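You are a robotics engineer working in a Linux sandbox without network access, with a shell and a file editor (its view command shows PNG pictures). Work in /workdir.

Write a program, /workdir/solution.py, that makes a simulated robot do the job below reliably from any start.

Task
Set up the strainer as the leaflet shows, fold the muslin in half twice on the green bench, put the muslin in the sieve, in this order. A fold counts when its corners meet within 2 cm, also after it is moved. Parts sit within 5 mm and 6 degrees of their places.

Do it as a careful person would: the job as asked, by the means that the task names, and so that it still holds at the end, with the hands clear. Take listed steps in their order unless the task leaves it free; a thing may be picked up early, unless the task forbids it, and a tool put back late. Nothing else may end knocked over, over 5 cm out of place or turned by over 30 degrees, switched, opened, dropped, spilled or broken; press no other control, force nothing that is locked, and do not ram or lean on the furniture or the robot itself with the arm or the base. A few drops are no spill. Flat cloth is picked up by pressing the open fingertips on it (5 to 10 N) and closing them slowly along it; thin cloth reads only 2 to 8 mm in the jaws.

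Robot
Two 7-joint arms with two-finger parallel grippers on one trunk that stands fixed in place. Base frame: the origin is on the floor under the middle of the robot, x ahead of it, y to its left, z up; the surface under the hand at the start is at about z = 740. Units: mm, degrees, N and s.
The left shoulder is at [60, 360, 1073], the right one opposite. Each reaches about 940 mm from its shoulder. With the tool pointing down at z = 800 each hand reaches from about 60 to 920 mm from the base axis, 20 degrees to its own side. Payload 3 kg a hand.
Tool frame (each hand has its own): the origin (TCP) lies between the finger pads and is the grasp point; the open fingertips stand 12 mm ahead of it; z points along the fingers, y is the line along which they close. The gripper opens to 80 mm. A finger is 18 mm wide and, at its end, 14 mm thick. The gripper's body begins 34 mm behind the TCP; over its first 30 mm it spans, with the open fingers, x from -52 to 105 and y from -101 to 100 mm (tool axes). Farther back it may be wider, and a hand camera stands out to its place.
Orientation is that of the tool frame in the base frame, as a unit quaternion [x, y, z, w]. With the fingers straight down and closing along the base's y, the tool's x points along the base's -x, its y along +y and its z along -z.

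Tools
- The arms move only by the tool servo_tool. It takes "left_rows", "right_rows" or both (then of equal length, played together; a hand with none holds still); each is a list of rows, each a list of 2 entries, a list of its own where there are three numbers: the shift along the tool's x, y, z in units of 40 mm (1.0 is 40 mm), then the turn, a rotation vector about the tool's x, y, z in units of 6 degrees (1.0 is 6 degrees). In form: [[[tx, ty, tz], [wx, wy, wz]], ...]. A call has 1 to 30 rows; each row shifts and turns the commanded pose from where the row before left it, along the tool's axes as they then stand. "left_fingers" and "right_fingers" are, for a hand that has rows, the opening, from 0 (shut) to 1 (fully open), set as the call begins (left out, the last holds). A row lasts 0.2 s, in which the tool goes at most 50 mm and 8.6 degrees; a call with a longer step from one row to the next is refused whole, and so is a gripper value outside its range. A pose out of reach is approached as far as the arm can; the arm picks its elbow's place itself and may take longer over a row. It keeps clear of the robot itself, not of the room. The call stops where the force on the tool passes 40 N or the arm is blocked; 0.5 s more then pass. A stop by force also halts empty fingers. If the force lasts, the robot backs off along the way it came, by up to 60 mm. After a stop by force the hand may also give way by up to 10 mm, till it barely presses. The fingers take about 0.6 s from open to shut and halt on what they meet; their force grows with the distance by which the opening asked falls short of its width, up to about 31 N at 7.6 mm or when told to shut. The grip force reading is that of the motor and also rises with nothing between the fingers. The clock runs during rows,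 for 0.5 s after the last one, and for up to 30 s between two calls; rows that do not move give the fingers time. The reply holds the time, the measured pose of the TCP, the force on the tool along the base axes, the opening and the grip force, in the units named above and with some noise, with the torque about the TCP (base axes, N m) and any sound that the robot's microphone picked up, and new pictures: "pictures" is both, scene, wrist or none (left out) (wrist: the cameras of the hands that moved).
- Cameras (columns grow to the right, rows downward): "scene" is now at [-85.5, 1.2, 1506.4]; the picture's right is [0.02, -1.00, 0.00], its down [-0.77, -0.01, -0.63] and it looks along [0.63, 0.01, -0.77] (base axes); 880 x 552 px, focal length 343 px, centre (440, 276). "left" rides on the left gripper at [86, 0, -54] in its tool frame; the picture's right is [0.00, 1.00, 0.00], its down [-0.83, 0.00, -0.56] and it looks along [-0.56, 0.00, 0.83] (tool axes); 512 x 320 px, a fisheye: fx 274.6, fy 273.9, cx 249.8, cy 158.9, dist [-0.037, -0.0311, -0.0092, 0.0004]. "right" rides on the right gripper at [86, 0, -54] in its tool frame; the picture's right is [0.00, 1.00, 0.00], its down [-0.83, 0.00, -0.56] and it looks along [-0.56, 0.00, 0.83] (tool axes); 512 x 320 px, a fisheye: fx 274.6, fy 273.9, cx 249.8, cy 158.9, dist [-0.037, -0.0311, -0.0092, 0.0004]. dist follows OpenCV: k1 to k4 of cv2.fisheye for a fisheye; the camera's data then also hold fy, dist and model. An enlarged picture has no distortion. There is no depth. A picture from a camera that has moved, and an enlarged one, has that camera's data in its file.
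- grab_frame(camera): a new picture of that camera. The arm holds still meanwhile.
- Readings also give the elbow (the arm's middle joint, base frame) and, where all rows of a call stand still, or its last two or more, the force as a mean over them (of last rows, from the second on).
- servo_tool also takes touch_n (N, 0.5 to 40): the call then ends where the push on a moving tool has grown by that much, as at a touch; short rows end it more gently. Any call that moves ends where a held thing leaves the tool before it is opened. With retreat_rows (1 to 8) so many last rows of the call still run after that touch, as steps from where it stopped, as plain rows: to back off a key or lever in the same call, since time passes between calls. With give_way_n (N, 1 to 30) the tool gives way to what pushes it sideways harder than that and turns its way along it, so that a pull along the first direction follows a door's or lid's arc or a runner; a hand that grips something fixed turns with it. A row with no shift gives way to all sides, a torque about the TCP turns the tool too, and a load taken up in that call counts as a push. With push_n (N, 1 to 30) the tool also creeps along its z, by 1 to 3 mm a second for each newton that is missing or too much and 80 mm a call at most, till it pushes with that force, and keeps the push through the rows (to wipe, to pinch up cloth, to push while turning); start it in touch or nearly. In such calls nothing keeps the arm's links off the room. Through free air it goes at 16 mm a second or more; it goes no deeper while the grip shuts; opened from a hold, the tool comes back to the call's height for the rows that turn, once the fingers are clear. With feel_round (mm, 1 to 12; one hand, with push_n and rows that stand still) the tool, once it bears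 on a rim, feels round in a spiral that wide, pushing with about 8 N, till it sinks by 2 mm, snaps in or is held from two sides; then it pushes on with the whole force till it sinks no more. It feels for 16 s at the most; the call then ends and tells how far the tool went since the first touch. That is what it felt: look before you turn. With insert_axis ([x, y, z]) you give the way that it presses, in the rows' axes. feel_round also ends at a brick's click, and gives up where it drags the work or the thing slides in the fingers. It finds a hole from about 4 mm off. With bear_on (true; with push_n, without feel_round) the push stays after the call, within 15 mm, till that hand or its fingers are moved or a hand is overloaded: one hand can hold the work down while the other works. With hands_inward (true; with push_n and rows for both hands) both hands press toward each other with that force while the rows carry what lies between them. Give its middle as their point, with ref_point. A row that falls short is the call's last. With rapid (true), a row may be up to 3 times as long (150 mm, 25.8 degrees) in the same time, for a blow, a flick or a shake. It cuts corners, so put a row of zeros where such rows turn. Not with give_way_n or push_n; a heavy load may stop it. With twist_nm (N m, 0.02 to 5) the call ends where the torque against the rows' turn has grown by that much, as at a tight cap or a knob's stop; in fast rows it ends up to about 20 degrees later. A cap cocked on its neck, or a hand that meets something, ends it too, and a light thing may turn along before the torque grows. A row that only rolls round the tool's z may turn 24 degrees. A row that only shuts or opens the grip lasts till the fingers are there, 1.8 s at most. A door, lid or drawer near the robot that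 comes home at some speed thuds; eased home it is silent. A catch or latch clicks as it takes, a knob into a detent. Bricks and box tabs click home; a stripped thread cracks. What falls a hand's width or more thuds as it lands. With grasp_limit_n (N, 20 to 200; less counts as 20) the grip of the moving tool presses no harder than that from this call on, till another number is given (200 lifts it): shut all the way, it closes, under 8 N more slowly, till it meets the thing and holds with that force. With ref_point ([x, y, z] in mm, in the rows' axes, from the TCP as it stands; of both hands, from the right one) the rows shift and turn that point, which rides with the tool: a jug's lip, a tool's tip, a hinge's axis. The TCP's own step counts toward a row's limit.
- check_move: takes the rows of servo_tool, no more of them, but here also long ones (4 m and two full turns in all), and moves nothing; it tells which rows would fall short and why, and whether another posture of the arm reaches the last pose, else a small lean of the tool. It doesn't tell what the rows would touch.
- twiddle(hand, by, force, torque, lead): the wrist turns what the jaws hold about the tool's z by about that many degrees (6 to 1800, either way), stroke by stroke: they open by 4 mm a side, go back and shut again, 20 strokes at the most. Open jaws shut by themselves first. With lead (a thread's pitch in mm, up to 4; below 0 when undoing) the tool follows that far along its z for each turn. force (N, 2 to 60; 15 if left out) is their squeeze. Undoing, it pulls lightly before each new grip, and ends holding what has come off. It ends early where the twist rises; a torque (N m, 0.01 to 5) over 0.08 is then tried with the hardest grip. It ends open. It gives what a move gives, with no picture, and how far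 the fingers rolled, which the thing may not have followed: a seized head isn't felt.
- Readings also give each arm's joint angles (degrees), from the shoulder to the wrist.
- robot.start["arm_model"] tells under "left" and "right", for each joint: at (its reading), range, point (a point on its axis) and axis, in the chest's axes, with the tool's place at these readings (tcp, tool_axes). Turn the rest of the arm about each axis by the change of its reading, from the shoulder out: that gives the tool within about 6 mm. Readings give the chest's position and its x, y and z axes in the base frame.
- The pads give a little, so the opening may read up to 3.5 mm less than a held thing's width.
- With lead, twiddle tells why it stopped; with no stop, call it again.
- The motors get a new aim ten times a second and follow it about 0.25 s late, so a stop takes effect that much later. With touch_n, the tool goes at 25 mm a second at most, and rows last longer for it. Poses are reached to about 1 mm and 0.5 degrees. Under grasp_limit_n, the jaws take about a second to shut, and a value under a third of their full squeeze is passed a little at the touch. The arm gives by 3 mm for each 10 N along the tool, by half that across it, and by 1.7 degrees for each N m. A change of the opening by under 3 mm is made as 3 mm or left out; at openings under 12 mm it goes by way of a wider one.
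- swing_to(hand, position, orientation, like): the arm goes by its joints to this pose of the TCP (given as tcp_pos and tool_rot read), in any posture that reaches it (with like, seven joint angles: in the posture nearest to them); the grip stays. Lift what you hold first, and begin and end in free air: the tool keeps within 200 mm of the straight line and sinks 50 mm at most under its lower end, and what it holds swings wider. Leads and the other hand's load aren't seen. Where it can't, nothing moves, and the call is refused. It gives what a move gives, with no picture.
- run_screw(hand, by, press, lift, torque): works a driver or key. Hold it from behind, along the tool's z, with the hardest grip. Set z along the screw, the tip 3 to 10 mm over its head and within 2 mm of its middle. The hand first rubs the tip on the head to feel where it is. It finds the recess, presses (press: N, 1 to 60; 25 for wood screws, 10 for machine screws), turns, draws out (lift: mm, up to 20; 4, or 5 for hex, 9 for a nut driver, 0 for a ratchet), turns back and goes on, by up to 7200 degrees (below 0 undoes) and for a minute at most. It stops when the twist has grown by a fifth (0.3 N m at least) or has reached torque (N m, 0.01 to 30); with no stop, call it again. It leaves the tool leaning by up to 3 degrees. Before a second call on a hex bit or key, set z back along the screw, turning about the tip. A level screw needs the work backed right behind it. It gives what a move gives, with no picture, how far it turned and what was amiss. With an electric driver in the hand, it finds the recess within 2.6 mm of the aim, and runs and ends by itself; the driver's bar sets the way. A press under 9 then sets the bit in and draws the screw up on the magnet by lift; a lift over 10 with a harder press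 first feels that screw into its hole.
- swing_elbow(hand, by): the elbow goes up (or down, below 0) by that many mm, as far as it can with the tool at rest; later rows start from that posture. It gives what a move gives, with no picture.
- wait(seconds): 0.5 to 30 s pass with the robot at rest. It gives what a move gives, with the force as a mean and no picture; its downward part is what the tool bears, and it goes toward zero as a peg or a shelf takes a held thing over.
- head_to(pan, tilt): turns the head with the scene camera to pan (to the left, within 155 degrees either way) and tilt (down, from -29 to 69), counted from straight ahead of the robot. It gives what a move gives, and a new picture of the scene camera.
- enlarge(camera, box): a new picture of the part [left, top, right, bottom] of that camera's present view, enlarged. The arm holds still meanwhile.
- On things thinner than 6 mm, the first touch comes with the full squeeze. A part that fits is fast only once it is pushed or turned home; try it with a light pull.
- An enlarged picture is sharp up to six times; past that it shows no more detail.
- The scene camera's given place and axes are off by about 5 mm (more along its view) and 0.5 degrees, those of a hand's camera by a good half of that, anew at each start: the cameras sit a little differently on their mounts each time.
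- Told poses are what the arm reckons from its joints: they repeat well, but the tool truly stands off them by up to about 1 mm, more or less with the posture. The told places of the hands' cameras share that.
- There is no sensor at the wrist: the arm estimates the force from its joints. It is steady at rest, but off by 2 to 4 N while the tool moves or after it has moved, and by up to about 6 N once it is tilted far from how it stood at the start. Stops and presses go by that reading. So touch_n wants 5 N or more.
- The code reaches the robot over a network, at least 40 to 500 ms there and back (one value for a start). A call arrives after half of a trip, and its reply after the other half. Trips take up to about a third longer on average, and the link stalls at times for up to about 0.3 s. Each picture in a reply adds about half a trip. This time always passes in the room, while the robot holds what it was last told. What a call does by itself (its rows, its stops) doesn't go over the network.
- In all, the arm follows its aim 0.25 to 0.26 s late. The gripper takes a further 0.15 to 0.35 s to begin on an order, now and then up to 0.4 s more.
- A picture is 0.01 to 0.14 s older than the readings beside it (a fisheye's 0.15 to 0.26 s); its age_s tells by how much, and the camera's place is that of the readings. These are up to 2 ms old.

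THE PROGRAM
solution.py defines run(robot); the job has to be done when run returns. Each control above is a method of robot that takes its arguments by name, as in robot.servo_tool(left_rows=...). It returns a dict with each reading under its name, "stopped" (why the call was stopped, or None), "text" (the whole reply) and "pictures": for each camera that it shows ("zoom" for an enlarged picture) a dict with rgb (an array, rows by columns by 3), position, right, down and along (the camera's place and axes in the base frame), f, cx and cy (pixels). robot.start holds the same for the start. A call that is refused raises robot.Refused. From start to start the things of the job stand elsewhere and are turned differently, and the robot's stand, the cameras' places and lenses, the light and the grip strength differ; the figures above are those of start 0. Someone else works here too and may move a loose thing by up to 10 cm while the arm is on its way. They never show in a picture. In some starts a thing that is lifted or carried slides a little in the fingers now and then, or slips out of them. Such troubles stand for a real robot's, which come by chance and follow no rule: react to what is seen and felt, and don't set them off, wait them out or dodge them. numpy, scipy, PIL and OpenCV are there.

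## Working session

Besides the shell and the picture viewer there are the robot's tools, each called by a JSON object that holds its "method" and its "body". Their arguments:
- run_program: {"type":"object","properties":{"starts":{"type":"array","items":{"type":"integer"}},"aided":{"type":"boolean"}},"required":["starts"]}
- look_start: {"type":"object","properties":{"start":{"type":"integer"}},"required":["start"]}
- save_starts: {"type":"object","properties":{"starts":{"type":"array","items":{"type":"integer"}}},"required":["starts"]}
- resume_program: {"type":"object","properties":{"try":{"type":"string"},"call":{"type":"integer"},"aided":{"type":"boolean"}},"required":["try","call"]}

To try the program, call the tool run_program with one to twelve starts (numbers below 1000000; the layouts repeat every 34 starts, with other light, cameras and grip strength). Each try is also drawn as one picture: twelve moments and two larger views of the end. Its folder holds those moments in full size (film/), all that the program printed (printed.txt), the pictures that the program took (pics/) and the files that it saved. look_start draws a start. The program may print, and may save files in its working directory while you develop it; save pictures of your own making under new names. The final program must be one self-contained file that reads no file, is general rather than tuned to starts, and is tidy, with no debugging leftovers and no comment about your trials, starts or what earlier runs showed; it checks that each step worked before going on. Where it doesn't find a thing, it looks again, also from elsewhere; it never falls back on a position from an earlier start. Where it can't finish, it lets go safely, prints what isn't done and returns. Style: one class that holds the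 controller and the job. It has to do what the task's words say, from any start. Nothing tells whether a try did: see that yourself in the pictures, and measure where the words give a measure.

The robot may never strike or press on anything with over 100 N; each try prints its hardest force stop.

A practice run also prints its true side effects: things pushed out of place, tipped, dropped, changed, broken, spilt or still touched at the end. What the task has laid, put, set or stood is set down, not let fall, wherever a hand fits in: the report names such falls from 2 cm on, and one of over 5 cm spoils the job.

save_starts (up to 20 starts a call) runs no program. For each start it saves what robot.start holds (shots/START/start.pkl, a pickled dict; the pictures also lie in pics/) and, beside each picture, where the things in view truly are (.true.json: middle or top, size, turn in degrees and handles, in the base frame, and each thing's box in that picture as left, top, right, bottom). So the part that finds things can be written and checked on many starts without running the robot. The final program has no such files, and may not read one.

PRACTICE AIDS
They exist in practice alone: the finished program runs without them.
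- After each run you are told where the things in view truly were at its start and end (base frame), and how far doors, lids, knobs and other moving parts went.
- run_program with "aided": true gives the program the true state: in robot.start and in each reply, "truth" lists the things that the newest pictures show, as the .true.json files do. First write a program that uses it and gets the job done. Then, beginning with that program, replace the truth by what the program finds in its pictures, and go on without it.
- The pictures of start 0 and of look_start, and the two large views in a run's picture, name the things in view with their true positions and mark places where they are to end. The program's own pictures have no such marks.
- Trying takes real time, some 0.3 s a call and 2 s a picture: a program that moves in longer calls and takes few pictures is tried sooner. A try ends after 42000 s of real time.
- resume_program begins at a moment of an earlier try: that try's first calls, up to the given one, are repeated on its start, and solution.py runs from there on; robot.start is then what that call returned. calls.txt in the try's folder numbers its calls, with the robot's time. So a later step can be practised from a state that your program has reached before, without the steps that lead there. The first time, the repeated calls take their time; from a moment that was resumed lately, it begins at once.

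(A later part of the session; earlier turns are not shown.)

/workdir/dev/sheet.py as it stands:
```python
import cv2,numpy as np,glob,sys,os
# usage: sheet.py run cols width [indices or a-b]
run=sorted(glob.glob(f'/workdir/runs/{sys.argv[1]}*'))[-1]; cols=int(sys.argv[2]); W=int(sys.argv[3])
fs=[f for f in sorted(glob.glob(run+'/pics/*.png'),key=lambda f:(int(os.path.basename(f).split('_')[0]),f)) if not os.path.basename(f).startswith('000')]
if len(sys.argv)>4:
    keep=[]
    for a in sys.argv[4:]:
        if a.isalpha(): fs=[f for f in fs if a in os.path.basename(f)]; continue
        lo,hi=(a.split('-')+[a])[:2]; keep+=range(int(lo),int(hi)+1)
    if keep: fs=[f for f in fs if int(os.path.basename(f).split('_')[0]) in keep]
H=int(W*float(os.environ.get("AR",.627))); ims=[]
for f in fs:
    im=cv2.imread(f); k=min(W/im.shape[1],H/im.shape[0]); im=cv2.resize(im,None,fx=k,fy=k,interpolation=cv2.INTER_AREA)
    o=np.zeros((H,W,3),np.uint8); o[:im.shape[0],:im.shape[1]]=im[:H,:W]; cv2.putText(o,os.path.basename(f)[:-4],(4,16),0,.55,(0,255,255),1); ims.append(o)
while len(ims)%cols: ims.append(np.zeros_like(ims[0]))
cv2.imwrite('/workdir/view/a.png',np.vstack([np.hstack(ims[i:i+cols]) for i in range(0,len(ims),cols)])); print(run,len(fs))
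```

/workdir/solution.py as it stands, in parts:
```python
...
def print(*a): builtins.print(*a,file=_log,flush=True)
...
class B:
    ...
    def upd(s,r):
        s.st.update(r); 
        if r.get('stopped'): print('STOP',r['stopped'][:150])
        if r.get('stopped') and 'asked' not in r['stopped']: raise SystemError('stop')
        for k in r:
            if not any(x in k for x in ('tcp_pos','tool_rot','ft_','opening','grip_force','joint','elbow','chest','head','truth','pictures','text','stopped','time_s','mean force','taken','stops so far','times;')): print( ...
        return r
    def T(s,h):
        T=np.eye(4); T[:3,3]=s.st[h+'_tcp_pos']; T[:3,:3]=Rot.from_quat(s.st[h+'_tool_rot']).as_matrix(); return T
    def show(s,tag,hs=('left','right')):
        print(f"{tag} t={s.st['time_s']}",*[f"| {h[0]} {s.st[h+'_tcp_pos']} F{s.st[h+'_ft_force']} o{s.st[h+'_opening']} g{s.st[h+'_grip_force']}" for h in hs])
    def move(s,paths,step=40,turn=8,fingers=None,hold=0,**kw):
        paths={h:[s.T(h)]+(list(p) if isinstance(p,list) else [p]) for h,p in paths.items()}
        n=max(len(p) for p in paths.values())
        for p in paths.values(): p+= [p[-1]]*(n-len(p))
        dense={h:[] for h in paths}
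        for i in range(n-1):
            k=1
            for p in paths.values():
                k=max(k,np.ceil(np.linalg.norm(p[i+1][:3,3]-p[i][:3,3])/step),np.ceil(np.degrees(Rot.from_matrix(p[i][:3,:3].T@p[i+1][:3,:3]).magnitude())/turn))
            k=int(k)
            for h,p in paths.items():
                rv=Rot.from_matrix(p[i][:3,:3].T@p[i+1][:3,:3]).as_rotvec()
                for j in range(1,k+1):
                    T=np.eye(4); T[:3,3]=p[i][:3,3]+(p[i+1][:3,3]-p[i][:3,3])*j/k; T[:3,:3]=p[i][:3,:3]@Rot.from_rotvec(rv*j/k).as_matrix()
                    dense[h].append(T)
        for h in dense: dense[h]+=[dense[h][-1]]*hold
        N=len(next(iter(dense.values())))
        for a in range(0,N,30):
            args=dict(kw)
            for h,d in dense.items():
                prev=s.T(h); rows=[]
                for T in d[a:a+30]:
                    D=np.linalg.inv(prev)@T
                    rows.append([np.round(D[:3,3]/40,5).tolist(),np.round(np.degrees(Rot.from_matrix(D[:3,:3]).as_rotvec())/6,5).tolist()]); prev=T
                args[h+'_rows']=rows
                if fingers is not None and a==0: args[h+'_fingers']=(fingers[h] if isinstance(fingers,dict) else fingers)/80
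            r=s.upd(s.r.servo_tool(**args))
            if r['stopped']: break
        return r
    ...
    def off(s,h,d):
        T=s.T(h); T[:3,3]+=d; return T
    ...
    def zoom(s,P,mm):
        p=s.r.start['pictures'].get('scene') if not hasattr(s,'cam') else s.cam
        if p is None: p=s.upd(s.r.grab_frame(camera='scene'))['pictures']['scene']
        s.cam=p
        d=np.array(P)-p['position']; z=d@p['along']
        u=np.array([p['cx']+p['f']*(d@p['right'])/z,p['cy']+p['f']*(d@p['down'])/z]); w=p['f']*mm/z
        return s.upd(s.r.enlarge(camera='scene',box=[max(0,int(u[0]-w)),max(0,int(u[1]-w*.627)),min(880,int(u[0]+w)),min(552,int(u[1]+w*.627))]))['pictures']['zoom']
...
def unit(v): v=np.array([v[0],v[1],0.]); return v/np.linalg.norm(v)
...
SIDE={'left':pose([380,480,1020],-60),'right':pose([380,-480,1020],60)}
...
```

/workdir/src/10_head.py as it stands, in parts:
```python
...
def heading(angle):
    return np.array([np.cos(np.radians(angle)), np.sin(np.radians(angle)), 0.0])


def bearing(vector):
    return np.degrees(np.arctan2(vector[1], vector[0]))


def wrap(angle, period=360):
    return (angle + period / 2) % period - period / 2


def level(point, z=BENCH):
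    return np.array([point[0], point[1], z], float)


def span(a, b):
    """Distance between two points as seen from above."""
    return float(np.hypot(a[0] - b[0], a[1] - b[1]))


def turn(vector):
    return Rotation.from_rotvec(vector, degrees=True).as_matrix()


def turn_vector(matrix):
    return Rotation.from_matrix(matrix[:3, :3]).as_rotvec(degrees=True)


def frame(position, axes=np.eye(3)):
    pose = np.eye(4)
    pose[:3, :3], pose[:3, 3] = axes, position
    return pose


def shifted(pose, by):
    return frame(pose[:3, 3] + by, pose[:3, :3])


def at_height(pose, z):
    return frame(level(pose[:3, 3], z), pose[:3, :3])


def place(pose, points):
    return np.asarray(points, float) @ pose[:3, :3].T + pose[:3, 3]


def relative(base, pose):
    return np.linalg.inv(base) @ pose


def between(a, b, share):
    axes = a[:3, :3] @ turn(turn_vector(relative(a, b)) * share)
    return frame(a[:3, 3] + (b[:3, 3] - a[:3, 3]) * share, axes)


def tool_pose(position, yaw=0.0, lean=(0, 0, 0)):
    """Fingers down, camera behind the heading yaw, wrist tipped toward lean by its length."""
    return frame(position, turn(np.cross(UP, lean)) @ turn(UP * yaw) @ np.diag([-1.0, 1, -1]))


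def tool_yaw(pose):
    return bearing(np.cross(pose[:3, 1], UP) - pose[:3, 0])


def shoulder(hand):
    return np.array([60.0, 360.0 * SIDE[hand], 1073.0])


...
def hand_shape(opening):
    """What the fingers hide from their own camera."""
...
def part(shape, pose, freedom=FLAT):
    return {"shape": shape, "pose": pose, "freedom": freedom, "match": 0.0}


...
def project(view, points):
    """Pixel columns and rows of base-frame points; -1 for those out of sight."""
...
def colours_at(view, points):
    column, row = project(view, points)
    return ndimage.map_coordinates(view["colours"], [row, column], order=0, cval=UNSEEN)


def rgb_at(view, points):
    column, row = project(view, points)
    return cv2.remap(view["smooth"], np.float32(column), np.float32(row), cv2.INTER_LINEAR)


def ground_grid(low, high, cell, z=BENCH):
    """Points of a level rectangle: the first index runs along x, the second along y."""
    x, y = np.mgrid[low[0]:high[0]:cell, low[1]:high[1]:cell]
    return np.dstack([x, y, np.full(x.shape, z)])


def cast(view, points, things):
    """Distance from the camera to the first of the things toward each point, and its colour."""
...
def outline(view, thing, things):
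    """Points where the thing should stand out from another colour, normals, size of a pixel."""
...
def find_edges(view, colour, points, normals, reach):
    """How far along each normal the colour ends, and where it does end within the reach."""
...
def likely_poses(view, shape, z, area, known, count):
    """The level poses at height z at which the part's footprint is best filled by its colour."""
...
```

```bash
cd /workdir && cat > src/20_room.py <<'E'


# ---------------------------------------------------------------- room for the hands

MAP_LOW, MAP_HIGH, MAP_CELL = (100, -1100), (1300, 1100), 4.0
TALL = BENCH + 270               # what is not recognised counts as high as the leaflet
REACH = 786.0                    # from the shoulder to the wrist, seen from above
WRIST_RANGE = 150.0
PARKED = {hand: tool_pose([300, 640 * SIDE[hand], 1120], -20 * SIDE[hand]) for hand in HANDS}
ASIDE = {hand: tool_pose([380, 500 * SIDE[hand], 1030], -60 * SIDE[hand]) for hand in HANDS}


def lattice(xs, ys, zs, pitch=12):
    axes = [np.linspace(a, b, int(np.ceil(abs(b - a) / pitch)) + 1) for a, b in (xs, ys, zs)]
    return np.array(list(product(*axes)))


# The undersides of the gripper's body, its camera and the wrist, in the tool's frame.
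BODY = np.vstack([lattice((-52, 52), (-101, 101), (-34, -34)),
                  lattice((52, 108), (-28, 28), (-34, -34)),
                  lattice((-85, 85), (-85, 85), (-140, -140), 24)])


def fingertips(opening):
    return np.vstack([lattice((-9, 9), (s * opening / 2, s * (opening / 2 + 14)), (TIP, TIP), 7)
                      for s in (-1, 1)])


def underside(shape):
    low, high = shape["boxes"][:, 0].min(0), shape["boxes"][:, 1].max(0)
    return lattice((low[0], high[0]), (low[1], high[1]), (low[2], low[2]))


def map_cells(points):
    cells = np.round((points[..., :2] - MAP_LOW) / MAP_CELL).astype(int)
    last = (np.subtract(MAP_HIGH, MAP_LOW) / MAP_CELL).astype(int) - 1
    return tuple(np.moveaxis(np.clip(cells, 0, last), -1, 0))


def headroom(heights, points):
    """The least height of the points over what lies under them."""
    return (points[:, 2] - heights[map_cells(points)]).min()


def wrist_turn(hand, pose):
    """About how far the last joint stands from the middle of its range."""
    return wrap(tool_yaw(pose) - bearing(pose[:3, 3] - shoulder(hand)) + 45 * SIDE[hand])


def stretch_of(hand, pose):
    return span(place(pose, [0, 0, -200]), shoulder(hand))


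def in_reach(hand, pose, reach=REACH):
    return 170 < stretch_of(hand, pose) <= reach and abs(wrist_turn(hand, pose)) < WRIST_RANGE


def leaned_in(hand, pose, most=25.0):
    """The pose with the wrist tipped toward the shoulder as far as the reach calls for."""
    lean = np.clip((stretch_of(hand, pose) - REACH + 25) / 3.3, 0, most)
    toward = unit(level(shoulder(hand) - pose[:3, 3], 0))
    return frame(pose[:3, 3], turn(np.cross(UP, toward) * lean) @ pose[:3, :3])


class StrainerJob:
    """The controller of both arms and the job that it does with them."""

    def __init__(self, robot):
        self.robot = robot
        self.readings = dict(robot.start)
        self.mounts = {camera: np.zeros(6) for camera in MOUNT}
        self.bench_tints = {}
        self.overview = None
        self.area = None
        self.front = None
        self.tub = self.sieve = None
        self.bearers = []
        self.cloth_map = self.tall_map = None
        self.done = []

    # ------------------------------------------------------------ moving

    def pose(self, hand):
        axes = Rotation.from_quat(self.readings[hand + "_tool_rot"]).as_matrix()
        return frame(self.readings[hand + "_tcp_pos"], axes)

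    def opening(self, hand):
        return self.readings[hand + "_opening"]

    def servo(self, **arguments):
        """One call of the arms. Tells whether it ended at a touch; any other stop is an error."""
        reply = self.robot.servo_tool(**arguments)
        self.readings.update(reply)
        touched = "touch_n" in arguments and "asked" in (reply["stopped"] or "")
        if reply["stopped"] and not touched:
            raise RuntimeError(reply["stopped"])
        return touched

    def move(self, paths, step=45, opening=None, settle=0, **options):
        """Lead the hands, in step, through their poses by at most step mm a row."""
        paths = {hand: [self.pose(hand), *np.reshape(path, (-1, 4, 4))]
                 for hand, path in paths.items()}
        rows = {hand: [] for hand in paths}
        for leg in range(1, max(map(len, paths.values()))):
            ends = {hand: (path + [path[-1]] * leg)[leg - 1:leg + 1] for hand, path in paths.items()}
            count = int(max(max(np.linalg.norm(b[:3, 3] - a[:3, 3]) / step,
                                np.linalg.norm(turn_vector(relative(a, b))) / 8)
                            for a, b in ends.values())) + 1
            for hand, (a, b) in ends.items():
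                rows[hand] += [between(a, b, (i + 1) / count) for i in range(count)]
        for hand, poses in rows.items():
            poses = [paths[hand][0], *poses] + poses[-1:] * settle
            rows[hand] = [[(change[:3, 3] / 40).tolist(), (turn_vector(change) / 6).tolist()]
                          for change in map(relative, poses, poses[1:])]
        for first in range(0, max(map(len, rows.values())), 30):
            arguments = {hand + "_rows": rows[hand][first:first + 30] for hand in rows}
            if opening is not None and first == 0:
                arguments.update({hand + "_fingers": opening / 80 for hand in rows})
            if self.servo(**arguments, **options):
                return True
        return False

    def set_fingers(self, hands, opening, rows=4, **options):
        for hand in hands:
            options.update({hand + "_rows": [STILL] * rows, hand + "_fingers": opening / 80})
        self.servo(**options)

    def shift(self, hands, by, **options):
        return self.move({hand: shifted(self.pose(hand), by) for hand in hands}, **options)

    def route(self, hand, goal, heights, load=(), margin=40):
        """Poses that take a hand and the points of its load over everything, the lowest way."""
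        start = self.pose(hand)
        points = np.vstack([BODY, fingertips(self.opening(hand)), np.reshape(load, (-1, 3))])
        azimuths = [bearing(pose[:3, 3] - shoulder(hand)) for pose in (start, goal)]
        yaw = wrist_turn(hand, goal) - wrist_turn(hand, start) + azimuths[1] - azimuths[0]
        unturned = frame(goal[:3, 3], turn(-UP * yaw) @ goal[:3, :3])
        routes = []
        for bow in (0, 70, 140, 210) if len(load) else (0,):
            count = int(max((span(start[:3, 3], goal[:3, 3]) + 2 * bow) / 32, abs(yaw) / 7)) + 2
            poses = []
            for share in np.linspace(0, 1, count):
                pose = between(start, unturned, share)
                inward = min(bow * np.sin(np.pi * share), max(pose[0, 3] - 330, 0))
                poses.append(frame(pose[:3, 3] - [inward, 0, 0], turn(UP * yaw * share) @ pose[:3, :3]))
            levels = [pose[2, 3] + max(margin - headroom(heights, place(pose, points)), 0)
                      for pose in poses]
            levels = ndimage.maximum_filter1d(levels, 3)
            apart = np.abs(np.arange(count) - np.arange(count)[:, None])
            levels = (levels - 28 * apart).max(1)
            routes.append((levels.max() + bow / 7, list(map(at_height, poses, levels))))
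        return min(routes, key=lambda route: route[0])[1] + [goal]

    def travel(self, goals, **options):
        heights = self.heights(24)
        goals = {hand: goal for hand, goal in goals.items()
                 if not np.allclose(place(goal, BODY), place(self.pose(hand), BODY), atol=3)
                 or options}
        if goals:
            self.move({hand: self.route(hand, goal, heights) for hand, goal in goals.items()},
                      **options)

    # ------------------------------------------------------------ looking

    def view_of(self, camera, picture):
        """A picture with its camera's place and the colour of each pixel."""
        smooth = cv2.GaussianBlur(np.float32(picture["rgb"]), (0, 0), 0.7)
        logs = np.log(smooth + 4)
        tint = logs[..., ::2] - logs[..., 1:2]
        green = (tint.sum(2) < -0.35) & (tint[..., 0] < -0.1) & (tint[..., 1] < -0.05)
        if green.mean() > 0.02:
            self.bench_tints[camera] = np.median(tint[green], 0)
        if camera not in self.bench_tints:
            raise RuntimeError("the green bench is not in view")
        tint -= self.bench_tints[camera]
        colours = TINT_COLOURS[((TINTS ** 2).sum(1) - 2 * tint @ TINTS.T).argmin(2)]
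        colours[smooth.max(2) < 14] = UNSEEN
        axes = Rotation.from_matrix(np.transpose([picture[k] for k in ("right", "down", "along")]))
        hand = [part(hand_shape(self.opening(camera)), self.pose(camera))] if camera in HANDS else []
        return dict(picture, camera=camera, mount=self.mounts[camera], hand=hand, smooth=smooth,
                    told=frame(picture["position"], axes.as_matrix()), tint=tint, colours=colours)

    def look(self, camera):
        return self.view_of(camera, self.robot.grab_frame(camera=camera)["pictures"][camera])

    def zoom(self, low, high):
        """The head's enlarged view of a rectangle of the bench and what stands on it."""
        corners = list(product(*zip(low[:2], high[:2]), (BENCH, BENCH + 90)))
        columns, rows = project(self.overview, corners)
        height, width = self.overview["colours"].shape
        box = np.clip([columns.min(), rows.min(), columns.max(), rows.max()], 0, [width, height] * 2)
        reply = self.robot.enlarge(camera="scene", box=box.astype(int).tolist())
        return self.view_of("scene", reply["pictures"]["zoom"])

    def zoom_on(self, point, radius):
        return self.zoom(point - radius, point + radius)

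    def things(self, *without):
        return [thing for thing in (self.tub, self.sieve, *self.bearers)
                if thing is not None and not any(thing is other for other in without)]

    def heights(self, margin, *without, cloth=True):
        """A map of the top of everything, each thing widened by the margin."""
        heights = np.full(self.tall_map.shape, BENCH, np.float32)
        if cloth:
            heights[self.cloth_map] += 30
        heights[self.tall_map] = TALL
        for thing in self.things(*without):
            for box in thing["shape"]["boxes"]:
                corners = place(thing["pose"], list(product(*box.T)))
                layer = np.zeros_like(heights)
                cv2.fillConvexPoly(layer, cv2.convexHull(np.int32(map_cells(corners)[::-1]).T.copy()),
                                   corners[:, 2].max())
                heights = np.maximum(heights, layer)
        size = 2 * round(margin / MAP_CELL) + 1
        return cv2.dilate(heights, cv2.getStructuringElement(cv2.MORPH_ELLIPSE, (size, size)))

    def find_bench(self):
        self.move({hand: [at_height(self.pose(hand), 1120), PARKED[hand]] for hand in HANDS})
        self.overview = self.look("scene")
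        grid = ground_grid(MAP_LOW, MAP_HIGH, MAP_CELL)
        green = ndimage.binary_opening(colours_at(self.overview, grid) == GREEN, iterations=4)
        pieces, _ = ndimage.label(green)
        points = grid[green & (np.bincount(pieces.ravel())[pieces] > 0.15 * green.sum())]
        if not len(points):
            raise RuntimeError("the green bench is not in view")
        self.area = np.percentile(points[:, :2], [0.5, 99.5], axis=0)

    def search(self, view, shape, z, count):
        """Up to count parts of this shape that rest at height z and are not known yet."""
        known = self.things()
        found = [part(shape, pose) for pose in likely_poses(view, shape, z, self.area, known, count + 2)]
        for thing in found:
            fit([view], [thing], known)
        found.sort(key=lambda thing: -thing["match"])
        return [thing for thing in found[:count] if thing["match"] > 0.55]

    def face_notches(self, views):
        """Of the tub's two pairs of walls, settle on the one that shows the notches."""
        options = [part(TUB, self.tub["pose"] @ frame(0, turn(UP * yaw))) for yaw in (0, 90)]
        for option in options:
            fit(views, [option], self.things(self.tub), reaches=(3, 3))
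        self.tub.update(max(options, key=lambda option: option["match"]))

    def survey(self):
        """Find everything anew, with the arms out of the head's view."""
        if self.tall_map is not None:
            self.travel(PARKED)
        view = self.zoom(*self.area)
        for thing in self.things():
            fit([view], [thing], self.things(thing), reaches=(8, 4, 3))
        self.bearers = [bearer for bearer in self.bearers if bearer["match"] > 0.55]
        if self.tub is None or self.tub["match"] < 0.55:
            self.tub = None
            self.tub, = self.search(view, TUB, BENCH, 1)
            self.face_notches([view])
        if self.sieve is None or self.sieve["match"] < 0.55:
            self.sieve = None
            self.sieve, = self.search(view, SIEVE, BENCH, 1)
        if len(self.bearers) < 3:
            self.bearers += self.search(view, BEARER, BENCH + BAR / 2, 3 - len(self.bearers))
        self.map_the_rest(view)
        return view

    def map_the_rest(self, view):
        """Split what covers the bench besides the parts into the muslin and things to keep off."""
        grid = ground_grid(MAP_LOW, MAP_HIGH, MAP_CELL)
        colours = colours_at(view, grid)
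        rest = ((grid[..., :2] > self.area[0] + 10) & (grid[..., :2] < self.area[1] - 10)).all(2)
        rest &= (colours != GREEN) & (colours != UNSEEN)
        rest[rest] = np.isinf(cast(view, grid[rest], self.things())[0])
        rest = ndimage.binary_opening(rest, iterations=3)
        pale = rest & (colours == CREAM)
        depth = ndimage.distance_transform_edt(pale) * MAP_CELL
        self.cloth_map = np.zeros_like(rest)
        if depth.max() > 55:
            seed = tuple(np.argwhere(depth > 55)[0])
            self.cloth_map = cloth_region(view, grid, rest, seed)
        self.tall_map = ndimage.binary_opening(rest & ~self.cloth_map, iterations=5)

    def look_down(self, hand, thing, turned, height=200):
        """The pose from which a hand's camera has a part in the middle of its view."""
        middle = place(thing["pose"], UP * thing["shape"]["boxes"][:, 1, 2].max())
        yaw = bearing(middle - shoulder(hand)) - 45 * SIDE[hand] + turned
        return leaned_in(hand, tool_pose(middle - 55 * heading(yaw) + UP * height, yaw))

    def calibrate(self, view):
        """Learn how the cameras sit on their mounts from views of the same parts from all round."""
        views = [view]
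        for turned in (-100, 0, 100):
            self.travel({"left": self.look_down("left", self.sieve, -turned),
                         "right": self.look_down("right", self.tub, turned)}, settle=2)
            views += [self.look(hand) for hand in HANDS]
        fit(views, self.things(), reaches=(30, 30, 20, 12), cameras=["scene"])
        self.face_notches(views)
        fit(views, self.things(), reaches=(10, 6, 4, 3, 3), cameras=MOUNT)
        self.map_the_rest(view)
E
cat > src/15_cloth_vision.py <<'E'


def cloth_region(view, grid, allowed, seed):
    """The cells joined to the seed that have its tint; paper and plastic are bluer than muslin."""
    logs = np.log(cv2.GaussianBlur(rgb_at(view, grid), (0, 0), 0.8) + 4)
    blueness = logs[..., 2] - logs[..., 0]
    near = np.linalg.norm(grid - grid[seed], axis=2) < 50
    pale = allowed & (colours_at(view, grid) != GREEN)
    paper = ndimage.binary_opening(pale & (blueness > np.median(blueness[near & pale]) + 0.05), iterations=3)
    pieces, _ = ndimage.label(ndimage.binary_opening(pale & ~paper, iterations=2))
    return ndimage.binary_fill_holes((pieces == pieces[seed]) & (pieces > 0))
E
cat > dev/wrap.py <<'E'


# ======== development wrapper ========
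import builtins, pickle, time, traceback
np.set_printoptions(precision=1, suppress=True, linewidth=200)
_log = open('log.txt', 'a')
def log(*a): builtins.print(*a, file=_log, flush=True)
def desc(t):
    P = t['pose']; e = Rotation.from_matrix(P[:3, :3]).as_euler('ZYX', degrees=True)
    return f"{P[:3,3]} {e} m{t['match']:.2f}"
E
cat > dev/r1.py <<'E'
def run(robot):
    j=StrainerJob(robot); rec=[]
    vo=j.view_of
    def view_of(c,p):
        rec.append((c,p,{k:v for k,v in j.readings.items() if k not in('pictures','arm_model')})); return vo(c,p)
    j.view_of=view_of
    try:
        j.find_bench(); log(j.area); v=j.survey(); [log(desc(t)) for t in j.things()]
        j.calibrate(v); [log(desc(t)) for t in j.things()]; log({k:m.round(2).tolist() for k,m in j.mounts.items()},j.readings['time_s'])
    finally: pickle.dump(rec,open('rec.pkl','wb'))
E
cat > dev/b.sh <<'E'
#!/bin/bash
# build: b.sh [dev parts...]; no argument = clean program
cd /workdir; cat src/*.py > build.py; cp build.py solution.py
if [ $# -gt 0 ]; then cat dev/wrap.py >> solution.py; for p in "$@"; do cat dev/$p.py >> solution.py; done; fi
python3 -m py_compile solution.py
E
chmod +x dev/b.sh; dev/b.sh r1
```

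```text
(no output)
```

{"method": "run_program", "body": {"starts": [7,21,22,25,27,33]}}

```text
start 7: the program ran to its end; ended at 25 s after 12 calls; force stops 0; side effects: none; picture: runs/032_start7/film.png
truly, at the start (base frame, mm): straining tub middle [584.0, -418.0, 777.0], turned 122.0 degrees; wooden bearer middle [442.0, 334.0, 759.0], turned -94.0 degrees; wooden bearer middle [443.0, -79.0, 759.0], turned -87.0 degrees; wooden bearer middle [623.0, -195.0, 759.0], turned 0.0 degrees; sieve middle [603.0, 350.0, 758.0], turned -90.0 degrees; muslin middle [617.0, 3.0, 750.0], its own corners [[467.0, 98.0, 741.0], [524.0, -136.0, 741.0], [734.0, -93.0, 741.0], [709.0, 152.0, 741.0]], 57% lying open; green bench top [720.0, 0.0, 740.0], turned -90.0 degrees; sieve top [603.0, 350.0, 744.0], turned -90.0 degrees
truly, at the end (base frame, mm): straining tub middle [584.0, -418.0, 777.0], turned 122.0 degrees; wooden bearer middle [442.0, 334.0, 759.0], turned -94.0 degrees; wooden bearer middle [443.0, -79.0, 759.0], turned -87.0 degrees; wooden bearer middle [623.0, -195.0, 759.0], turned 0.0 degrees; sieve middle [603.0, 350.0, 758.0], turned -90.0 degrees; muslin middle [617.0, 3.0, 750.0], its own corners [[467.0, 98.0, 741.0], [524.0, -136.0, 741.0], [734.0, -93.0, 741.0], [709.0, 152.0, 741.0]], 57% lying open; green bench top [720.0, 0.0, 740.0], turned -90.0 degrees; sieve top [603.0, 350.0, 744.0], turned -90.0 degrees

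start 21: the program ran to its end; ended at 21 s after 12 calls; force stops 0; side effects: none; picture: runs/032_start21/film.png
truly, at the start (base frame, mm): straining tub middle [790.0, -482.0, 777.0], turned -91.0 degrees; wooden bearer middle [487.0, 302.0, 759.0], turned 90.0 degrees; wooden bearer middle [514.0, -133.0, 759.0], turned 105.0 degrees; wooden bearer middle [558.0, -467.0, 759.0], turned 102.0 degrees; sieve middle [679.0, 256.0, 758.0], turned 58.0 degrees; muslin middle [717.0, -97.0, 750.0], its own corners [[567.0, -2.0, 741.0], [624.0, -237.0, 741.0], [834.0, -194.0, 741.0], [809.0, 52.0, 741.0]], 57% lying open; green bench top [820.0, -100.0, 740.0], turned -90.0 degrees; sieve top [679.0, 256.0, 744.0], turned 58.0 degrees
truly, at the end (base frame, mm): straining tub middle [790.0, -482.0, 777.0], turned -91.0 degrees; wooden bearer middle [487.0, 302.0, 759.0], turned 90.0 degrees; wooden bearer middle [514.0, -133.0, 759.0], turned 105.0 degrees; wooden bearer middle [558.0, -467.0, 759.0], turned 102.0 degrees; sieve middle [679.0, 256.0, 758.0], turned 58.0 degrees; muslin middle [717.0, -97.0, 750.0], its own corners [[567.0, -2.0, 741.0], [624.0, -237.0, 741.0], [834.0, -194.0, 741.0], [809.0, 52.0, 741.0]], 57% lying open; green bench top [820.0, -100.0, 740.0], turned -90.0 degrees; sieve top [679.0, 256.0, 744.0], turned 58.0 degrees; clove canister middle [1105.0, -710.0, 803.0], turned -81.0 degrees

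start 22: the program ran to its end; ended at 22 s after 12 calls; force stops 0; side effects: none; picture: runs/032_start22/film.png
truly, at the start (base frame, mm): straining tub middle [737.0, -374.0, 777.0], turned 97.0 degrees; wooden bearer middle [375.0, 400.0, 759.0], turned 87.0 degrees; wooden bearer middle [389.0, 16.0, 759.0], turned -89.0 degrees; wooden bearer middle [397.0, -392.0, 759.0], turned -105.0 degrees; sieve middle [567.0, 302.0, 758.0], turned 12.0 degrees; muslin middle [585.0, -29.0, 741.0], its own corners [[398.0, 86.0, 770.0], [467.0, -223.0, 741.0], [780.0, -142.0, 741.0], [692.0, 169.0, 741.0]], 100% lying open; green bench top [670.0, 0.0, 740.0], turned -90.0 degrees; sieve top [567.0, 302.0, 744.0], turned 12.0 degrees; leaflet middle [858.0, 16.0, 873.0], turned -82.0 degrees
truly, at the end (base frame, mm): straining tub middle [737.0, -374.0, 777.0], turned 97.0 degrees; wooden bearer middle [375.0, 400.0, 759.0], turned 87.0 degrees; wooden bearer middle [389.0, 16.0, 759.0], turned -89.0 degrees; wooden bearer middle [397.0, -392.0, 759.0], turned -105.0 degrees; sieve middle [567.0, 302.0, 758.0], turned 12.0 degrees; muslin middle [585.0, -29.0, 741.0], its own corners [[398.0, 86.0, 770.0], [467.0, -223.0, 741.0], [780.0, -142.0, 741.0], [692.0, 169.0, 741.0]], 100% lying open; green bench top [670.0, 0.0, 740.0], turned -90.0 degrees; sieve top [567.0, 302.0, 744.0], turned 12.0 degrees; clove canister middle [955.0, -610.0, 803.0], turned -81.0 degrees; leaflet middle [858.0, 16.0, 873.0], turned -82.0 degrees

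start 25: the program ran to its end; ended at 25 s after 12 calls; force stops 0; side effects: none; picture: runs/032_start25/film.png
truly, at the start (base frame, mm): straining tub middle [542.0, -351.0, 777.0], turned 166.0 degrees; wooden bearer middle [310.0, 322.0, 759.0], turned -89.0 degrees; wooden bearer middle [316.0, -5.0, 759.0], turned -99.0 degrees; wooden bearer middle [329.0, -376.0, 759.0], turned -83.0 degrees; sieve middle [570.0, 354.0, 758.0], turned -76.0 degrees; muslin middle [530.0, -12.0, 741.0], its own corners [[343.0, 101.0, 771.0], [413.0, -206.0, 741.0], [725.0, -124.0, 741.0], [636.0, 185.0, 741.0]], 100% lying open; green bench top [620.0, 0.0, 740.0], turned -90.0 degrees; sieve top [570.0, 354.0, 744.0], turned -76.0 degrees; leaflet middle [850.0, 62.0, 873.0], turned -87.0 degrees
truly, at the end (base frame, mm): straining tub middle [542.0, -351.0, 777.0], turned 166.0 degrees; wooden bearer middle [310.0, 322.0, 759.0], turned -89.0 degrees; wooden bearer middle [316.0, -5.0, 759.0], turned -99.0 degrees; wooden bearer middle [329.0, -376.0, 759.0], turned -83.0 degrees; sieve middle [570.0, 354.0, 758.0], turned -76.0 degrees; muslin middle [530.0, -12.0, 741.0], its own corners [[343.0, 101.0, 771.0], [413.0, -206.0, 741.0], [725.0, -124.0, 741.0], [636.0, 185.0, 741.0]], 100% lying open; green bench top [620.0, 0.0, 740.0], turned -90.0 degrees; sieve top [570.0, 354.0, 744.0], turned -76.0 degrees; leaflet middle [850.0, 62.0, 873.0], turned -87.0 degrees; clove canister middle [905.0, -610.0, 803.0], turned -81.0 degrees

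start 27: the program ran to its end; ended at 19 s after 12 calls; force stops 0; side effects: none; picture: runs/032_start27/film.png
truly, at the start (base frame, mm): straining tub middle [618.0, -315.0, 777.0], turned -85.0 degrees; wooden bearer middle [360.0, 401.0, 759.0], turned -80.0 degrees; wooden bearer middle [375.0, 72.0, 759.0], turned 87.0 degrees; wooden bearer middle [448.0, -366.0, 759.0], turned -89.0 degrees; sieve middle [589.0, 417.0, 758.0], turned 179.0 degrees; muslin middle [567.0, 3.0, 750.0], its own corners [[417.0, 98.0, 741.0], [474.0, -137.0, 741.0], [684.0, -93.0, 741.0], [659.0, 152.0, 741.0]], 57% lying open; green bench top [670.0, 0.0, 740.0], turned -90.0 degrees; sieve top [589.0, 417.0, 744.0], turned 179.0 degrees; leaflet middle [875.0, -21.0, 873.0], turned -88.0 degrees
truly, at the end (base frame, mm): straining tub middle [618.0, -315.0, 777.0], turned -85.0 degrees; wooden bearer middle [360.0, 401.0, 759.0], turned -80.0 degrees; wooden bearer middle [375.0, 72.0, 759.0], turned 87.0 degrees; wooden bearer middle [448.0, -366.0, 759.0], turned -89.0 degrees; sieve middle [589.0, 417.0, 758.0], turned 179.0 degrees; muslin middle [567.0, 3.0, 750.0], its own corners [[417.0, 98.0, 741.0], [474.0, -137.0, 741.0], [684.0, -93.0, 741.0], [659.0, 152.0, 741.0]], 57% lying open; green bench top [670.0, 0.0, 740.0], turned -90.0 degrees; sieve top [589.0, 417.0, 744.0], turned 179.0 degrees; leaflet middle [875.0, -21.0, 873.0], turned -88.0 degrees

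start 33: the program ran to its end; ended at 26 s after 12 calls; force stops 0; side effects: none; picture: runs/032_start33/film.png
truly, at the start (base frame, mm): straining tub middle [746.0, -444.0, 777.0], turned 26.0 degrees; wooden bearer middle [594.0, 197.0, 759.0], turned -86.0 degrees; wooden bearer middle [533.0, -61.0, 759.0], turned 90.0 degrees; wooden bearer middle [551.0, -419.0, 759.0], turned -87.0 degrees; sieve middle [864.0, 338.0, 758.0], turned -107.0 degrees; muslin middle [717.0, -47.0, 750.0], its own corners [[567.0, 48.0, 741.0], [624.0, -186.0, 741.0], [834.0, -143.0, 741.0], [809.0, 102.0, 741.0]], 57% lying open; green bench top [820.0, -50.0, 740.0], turned -90.0 degrees; sieve top [864.0, 338.0, 744.0], turned -107.0 degrees
truly, at the end (base frame, mm): straining tub middle [746.0, -444.0, 777.0], turned 26.0 degrees; wooden bearer middle [594.0, 197.0, 759.0], turned -86.0 degrees; wooden bearer middle [533.0, -61.0, 759.0], turned 90.0 degrees; wooden bearer middle [551.0, -419.0, 759.0], turned -87.0 degrees; sieve middle [864.0, 338.0, 758.0], turned -107.0 degrees; muslin middle [717.0, -47.0, 750.0], its own corners [[567.0, 48.0, 741.0], [624.0, -186.0, 741.0], [834.0, -143.0, 741.0], [809.0, 102.0, 741.0]], 57% lying open; green bench top [820.0, -50.0, 740.0], turned -90.0 degrees; sieve top [864.0, 338.0, 744.0], turned -107.0 degrees; clove canister middle [1105.0, -660.0, 803.0], turned -81.0 degrees
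```

```bash
cd /workdir && for s in 7 21 22 25 27 33; do echo == $s; sed -n '1,2p;8,20p' runs/032_start$s/log.txt; done; python3 dev/sheet.py 032_start22 4 440
```

```text
== 7
[[ 356. -704.]
 [1080.  688.]]
[ 584.1 -417.8  740. ] [122.   0.   0.] m0.91
[602.8 348.6 739.9] [0.9 0.  0. ] m0.95
[ 624.6 -188.4  749. ] [-2.2 -0.   0. ] m0.47
[440.2 331.9 749. ] [87.  0. -0.] m0.57
[443.7 -79.  749. ] [92.7 -0.   0. ] m0.61
{'scene': [-3.71, 11.03, -1.51, 0.29, -0.2, -0.1], 'left': [-2.17, 3.66, 2.3, 0.11, 0.26, -0.29], 'right': [1.56, 2.59, 11.03, 0.29, 0.15, 0.18]} 24.0
== 21
[[ 456. -780.]
 [1188.  600.]]
[ 790.  -481.3  739.9] [88.7  0.   0. ] m0.98
[678.6 255.7 739.9] [58.7 -0.  -0. ] m0.93
[ 552.5 -466.6  749. ] [100.3  -0.    0. ] m0.46
[484.9 301.1 749. ] [90.7  0.   0. ] m0.42
[ 515.7 -132.4  749. ] [105.  -0.   0.] m0.59
{'scene': [6.87, 16.46, -15.52, 0.33, 0.07, 0.37], 'left': [4.29, 2.73, 1.19, -0.09, 0.37, -0.13], 'right': [2.16, 1.84, 0.34, -0.1, -0.04, 0.39]} 20.5
== 22
[[ 288. -680.]
 [ 992.  692.]]
[ 737.  -374.   739.9] [97.2  0.  -0. ] m0.94
[566.5 301.9 739.9] [12.4  0.   0. ] m0.90
[387.4  15.3 749. ] [90.7 -0.   0. ] m0.67
[371.5 399.8 749. ] [87.1  0.   0. ] m0.70
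[ 395.8 -392.4  749. ] [75.1 -0.  -0. ] m0.56
{'scene': [3.78, 17.56, -2.36, 1.59, -0.03, -0.04], 'left': [1.51, 4.69, -3.01, 0.15, 0.33, -0.01], 'right': [-0.0, 3.2, -0.77, 0.57, -0.27, 0.38]} 21.5
== 25
[[ 264. -688.]
 [ 988.  704.]]
[ 541.9 -350.8  739.9] [165.7   0.    0. ] m0.90
[569.6 353.9 739.9] [14.5  0.   0. ] m0.91
[ 325.9 -374.9  749. ] [96.3  0.  -0. ] m0.58
[312.6  -3.5 749. ] [80.2  0.  -0. ] m0.64
[303.9 321.4 749. ] [89.6  0.   0. ] m0.34
{'scene': [-0.46, 15.63, -8.99, 0.31, 0.35, 0.17], 'left': [-0.68, 3.08, -0.45, 0.41, 0.3, -0.32], 'right': [0.68, 1.36, -6.73, 0.31, 0.23, -0.37]} 23.6
== 27
[[ 300. -680.]
 [1016.  696.]]
[ 617.4 -315.1  739.9] [94.9 -0.  -0. ] m0.93
[588.5 416.5 739.9] [-0.5  0.   0. ] m0.93
[373.4  71.5 749. ] [87.5  0.   0. ] m0.72
[354.2 398.1 749. ] [99.8  0.  -0. ] m0.41
[ 444.8 -366.1  749. ] [91.2 -0.   0. ] m0.53
{'scene': [3.18, 15.23, -9.47, 0.82, 0.2, -0.02], 'left': [-0.03, 3.54, -1.84, 0.42, 0.2, -0.41], 'right': [1.92, 2.3, 0.3, 0.27, -0.27, 0.1]} 19.1
== 33
[[ 440. -740.]
 [1164.  644.]]
[ 745.4 -443.5  739.9] [26.1  0.   0. ] m0.98
[864.3 337.5 740. ] [73.5 -0.  -0. ] m0.89
[531.7 -61.2 749. ] [89.3 -0.   0. ] m0.75
[593.8 196.  749. ] [95.2 -0.  -0. ] m0.59
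[ 547.6 -418.7  749. ] [92.1  0.   0. ] m0.49
{'scene': [-2.19, 19.46, -1.7, 1.08, 0.09, -0.28], 'left': [-3.27, -1.87, 1.92, -0.16, 0.39, -0.04], 'right': [3.18, 5.73, -2.78, 0.61, 0.04, 0.4]} 25.0
/workdir/runs/032_start22 8
```

View /workdir/view/a.png

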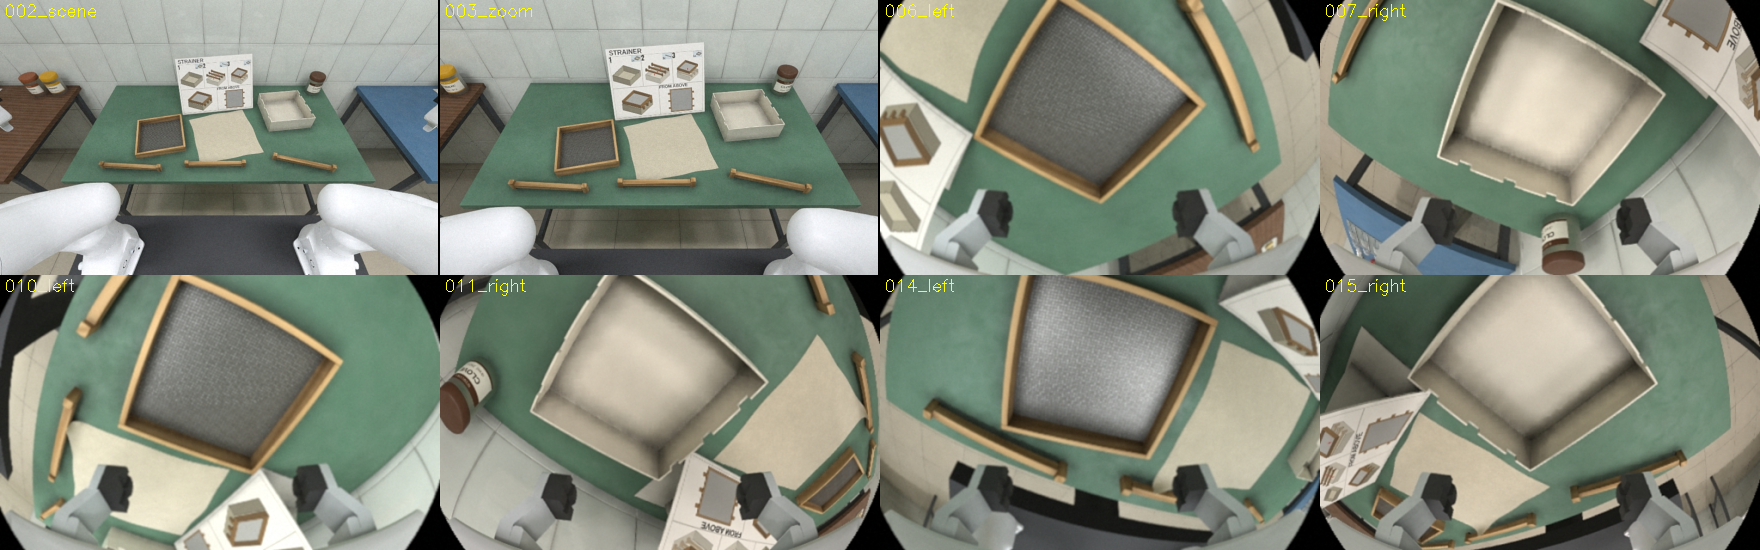

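```bash
cd /workdir && cat > dev/off.py <<'E'
import pickle,json,time,sys,glob
exec(''.join(open(f).read() for f in sorted(glob.glob('/workdir/src/*.py'))))
np.set_printoptions(precision=2,suppress=True,linewidth=200)
class Fake: start={}
def load(run):
    rec=pickle.load(open(sorted(glob.glob(f'/workdir/runs/{run}'))[-1]+'/rec.pkl','rb')); j=StrainerJob(Fake()); V=[]
    for c,p,r in rec:
        j.readings=r; V.append(j.view_of(c,p))
    return j,V
def truth(s):
    T=json.load(open(f'/workdir/shots/{s%34}/pics/000_scene.true.json'))['things']; o=[]
    for n,sh,z in (('straining tub',TUB,740),('sieve',SIEVE,740),('wooden bearer',BEARER,749)):
        o+=[part(sh,frame(level(t['centre'],z),turn(UP*t['yaw']))) for t in T if t['name']==n and 'centre' in t]
    return o
def draw(v,things,k=1,edges=True):
    im=cv2.resize(np.ascontiguousarray(v['rgb'][...,::-1]),None,fx=k,fy=k,interpolation=cv2.INTER_CUBIC)
    for t in things:
        P,N,px=outline(v,t,things)
        if not len(P): continue
        o,f=find_edges(v,t['shape']['colour'],P,N,np.maximum(3,4*px))
        for u,w in zip(*project(v,P)): cv2.circle(im,(int((u+.5)*k),int((w+.5)*k)),1,(0,0,255),-1)
        if edges:
            for u,w in zip(*project(v,(P+N*o[:,None])[f])): cv2.circle(im,(int((u+.5)*k),int((w+.5)*k)),1,(255,255,0),-1)
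    return im
def tile(ims,cols,name='a'):
    H=max(i.shape[0] for i in ims); W=max(i.shape[1] for i in ims)
    ims=[cv2.copyMakeBorder(i,0,H-i.shape[0],0,W-i.shape[1],0) for i in ims]
    while len(ims)%cols: ims.append(ims[0]*0)
    cv2.imwrite(f'/workdir/view/{name}.png',np.vstack([np.hstack(ims[i:i+cols]) for i in range(0,len(ims),cols)]))
E
cat > dev/t6.py <<'E'
exec(open('dev/off.py').read())
rec=pickle.load(open('runs/008_start12/rec.pkl','rb')); j=StrainerJob(Fake()); V=[j.view_of('scene',r[1]) for r in rec[1:4]]; T=truth(12)
for t in T: t['freedom']=np.array([.3,.3,.05,.01,.01,.3])
fit(V,T,reaches=(30,30,20,10,6,3,3),cameras=['scene']); print(j.mounts['scene'],[t['match'] for t in T])
j,W=load('032_start21'); U=truth(21)
for t in U: t['freedom']=np.array([.3,.3,.05,.01,.01,.3])
fit(W[1:],U,reaches=(30,30,20,10,6,3,3),cameras=MOUNT); print(j.mounts,[t['match'] for t in U])
tile([draw(v,T) for v in V]+[draw(W[3],U,1.72)],2)
E
python3 dev/t6.py
```

```text
[ 0.44 16.01 -1.55  0.4   0.11  0.22] [np.float64(0.9857142857142858), np.float64(0.757847533632287), np.float64(0.0), np.float64(0.5208333333333334), np.float64(0.0)]
{'scene': array([  7.11,  18.15, -15.73,   0.42,   0.06,   0.4 ]), 'left': array([ 5.05,  2.68,  1.52, -0.13,  0.22,  0.09]), 'right': array([ 1.95,  1.1 ,  0.38, -0.24,  0.01,  0.26])} [np.float64(0.9854721549636803), np.float64(0.9068241469816273), np.float64(0.3870967741935484), np.float64(0.5263157894736842), np.float64(0.44680851063829785)]
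```

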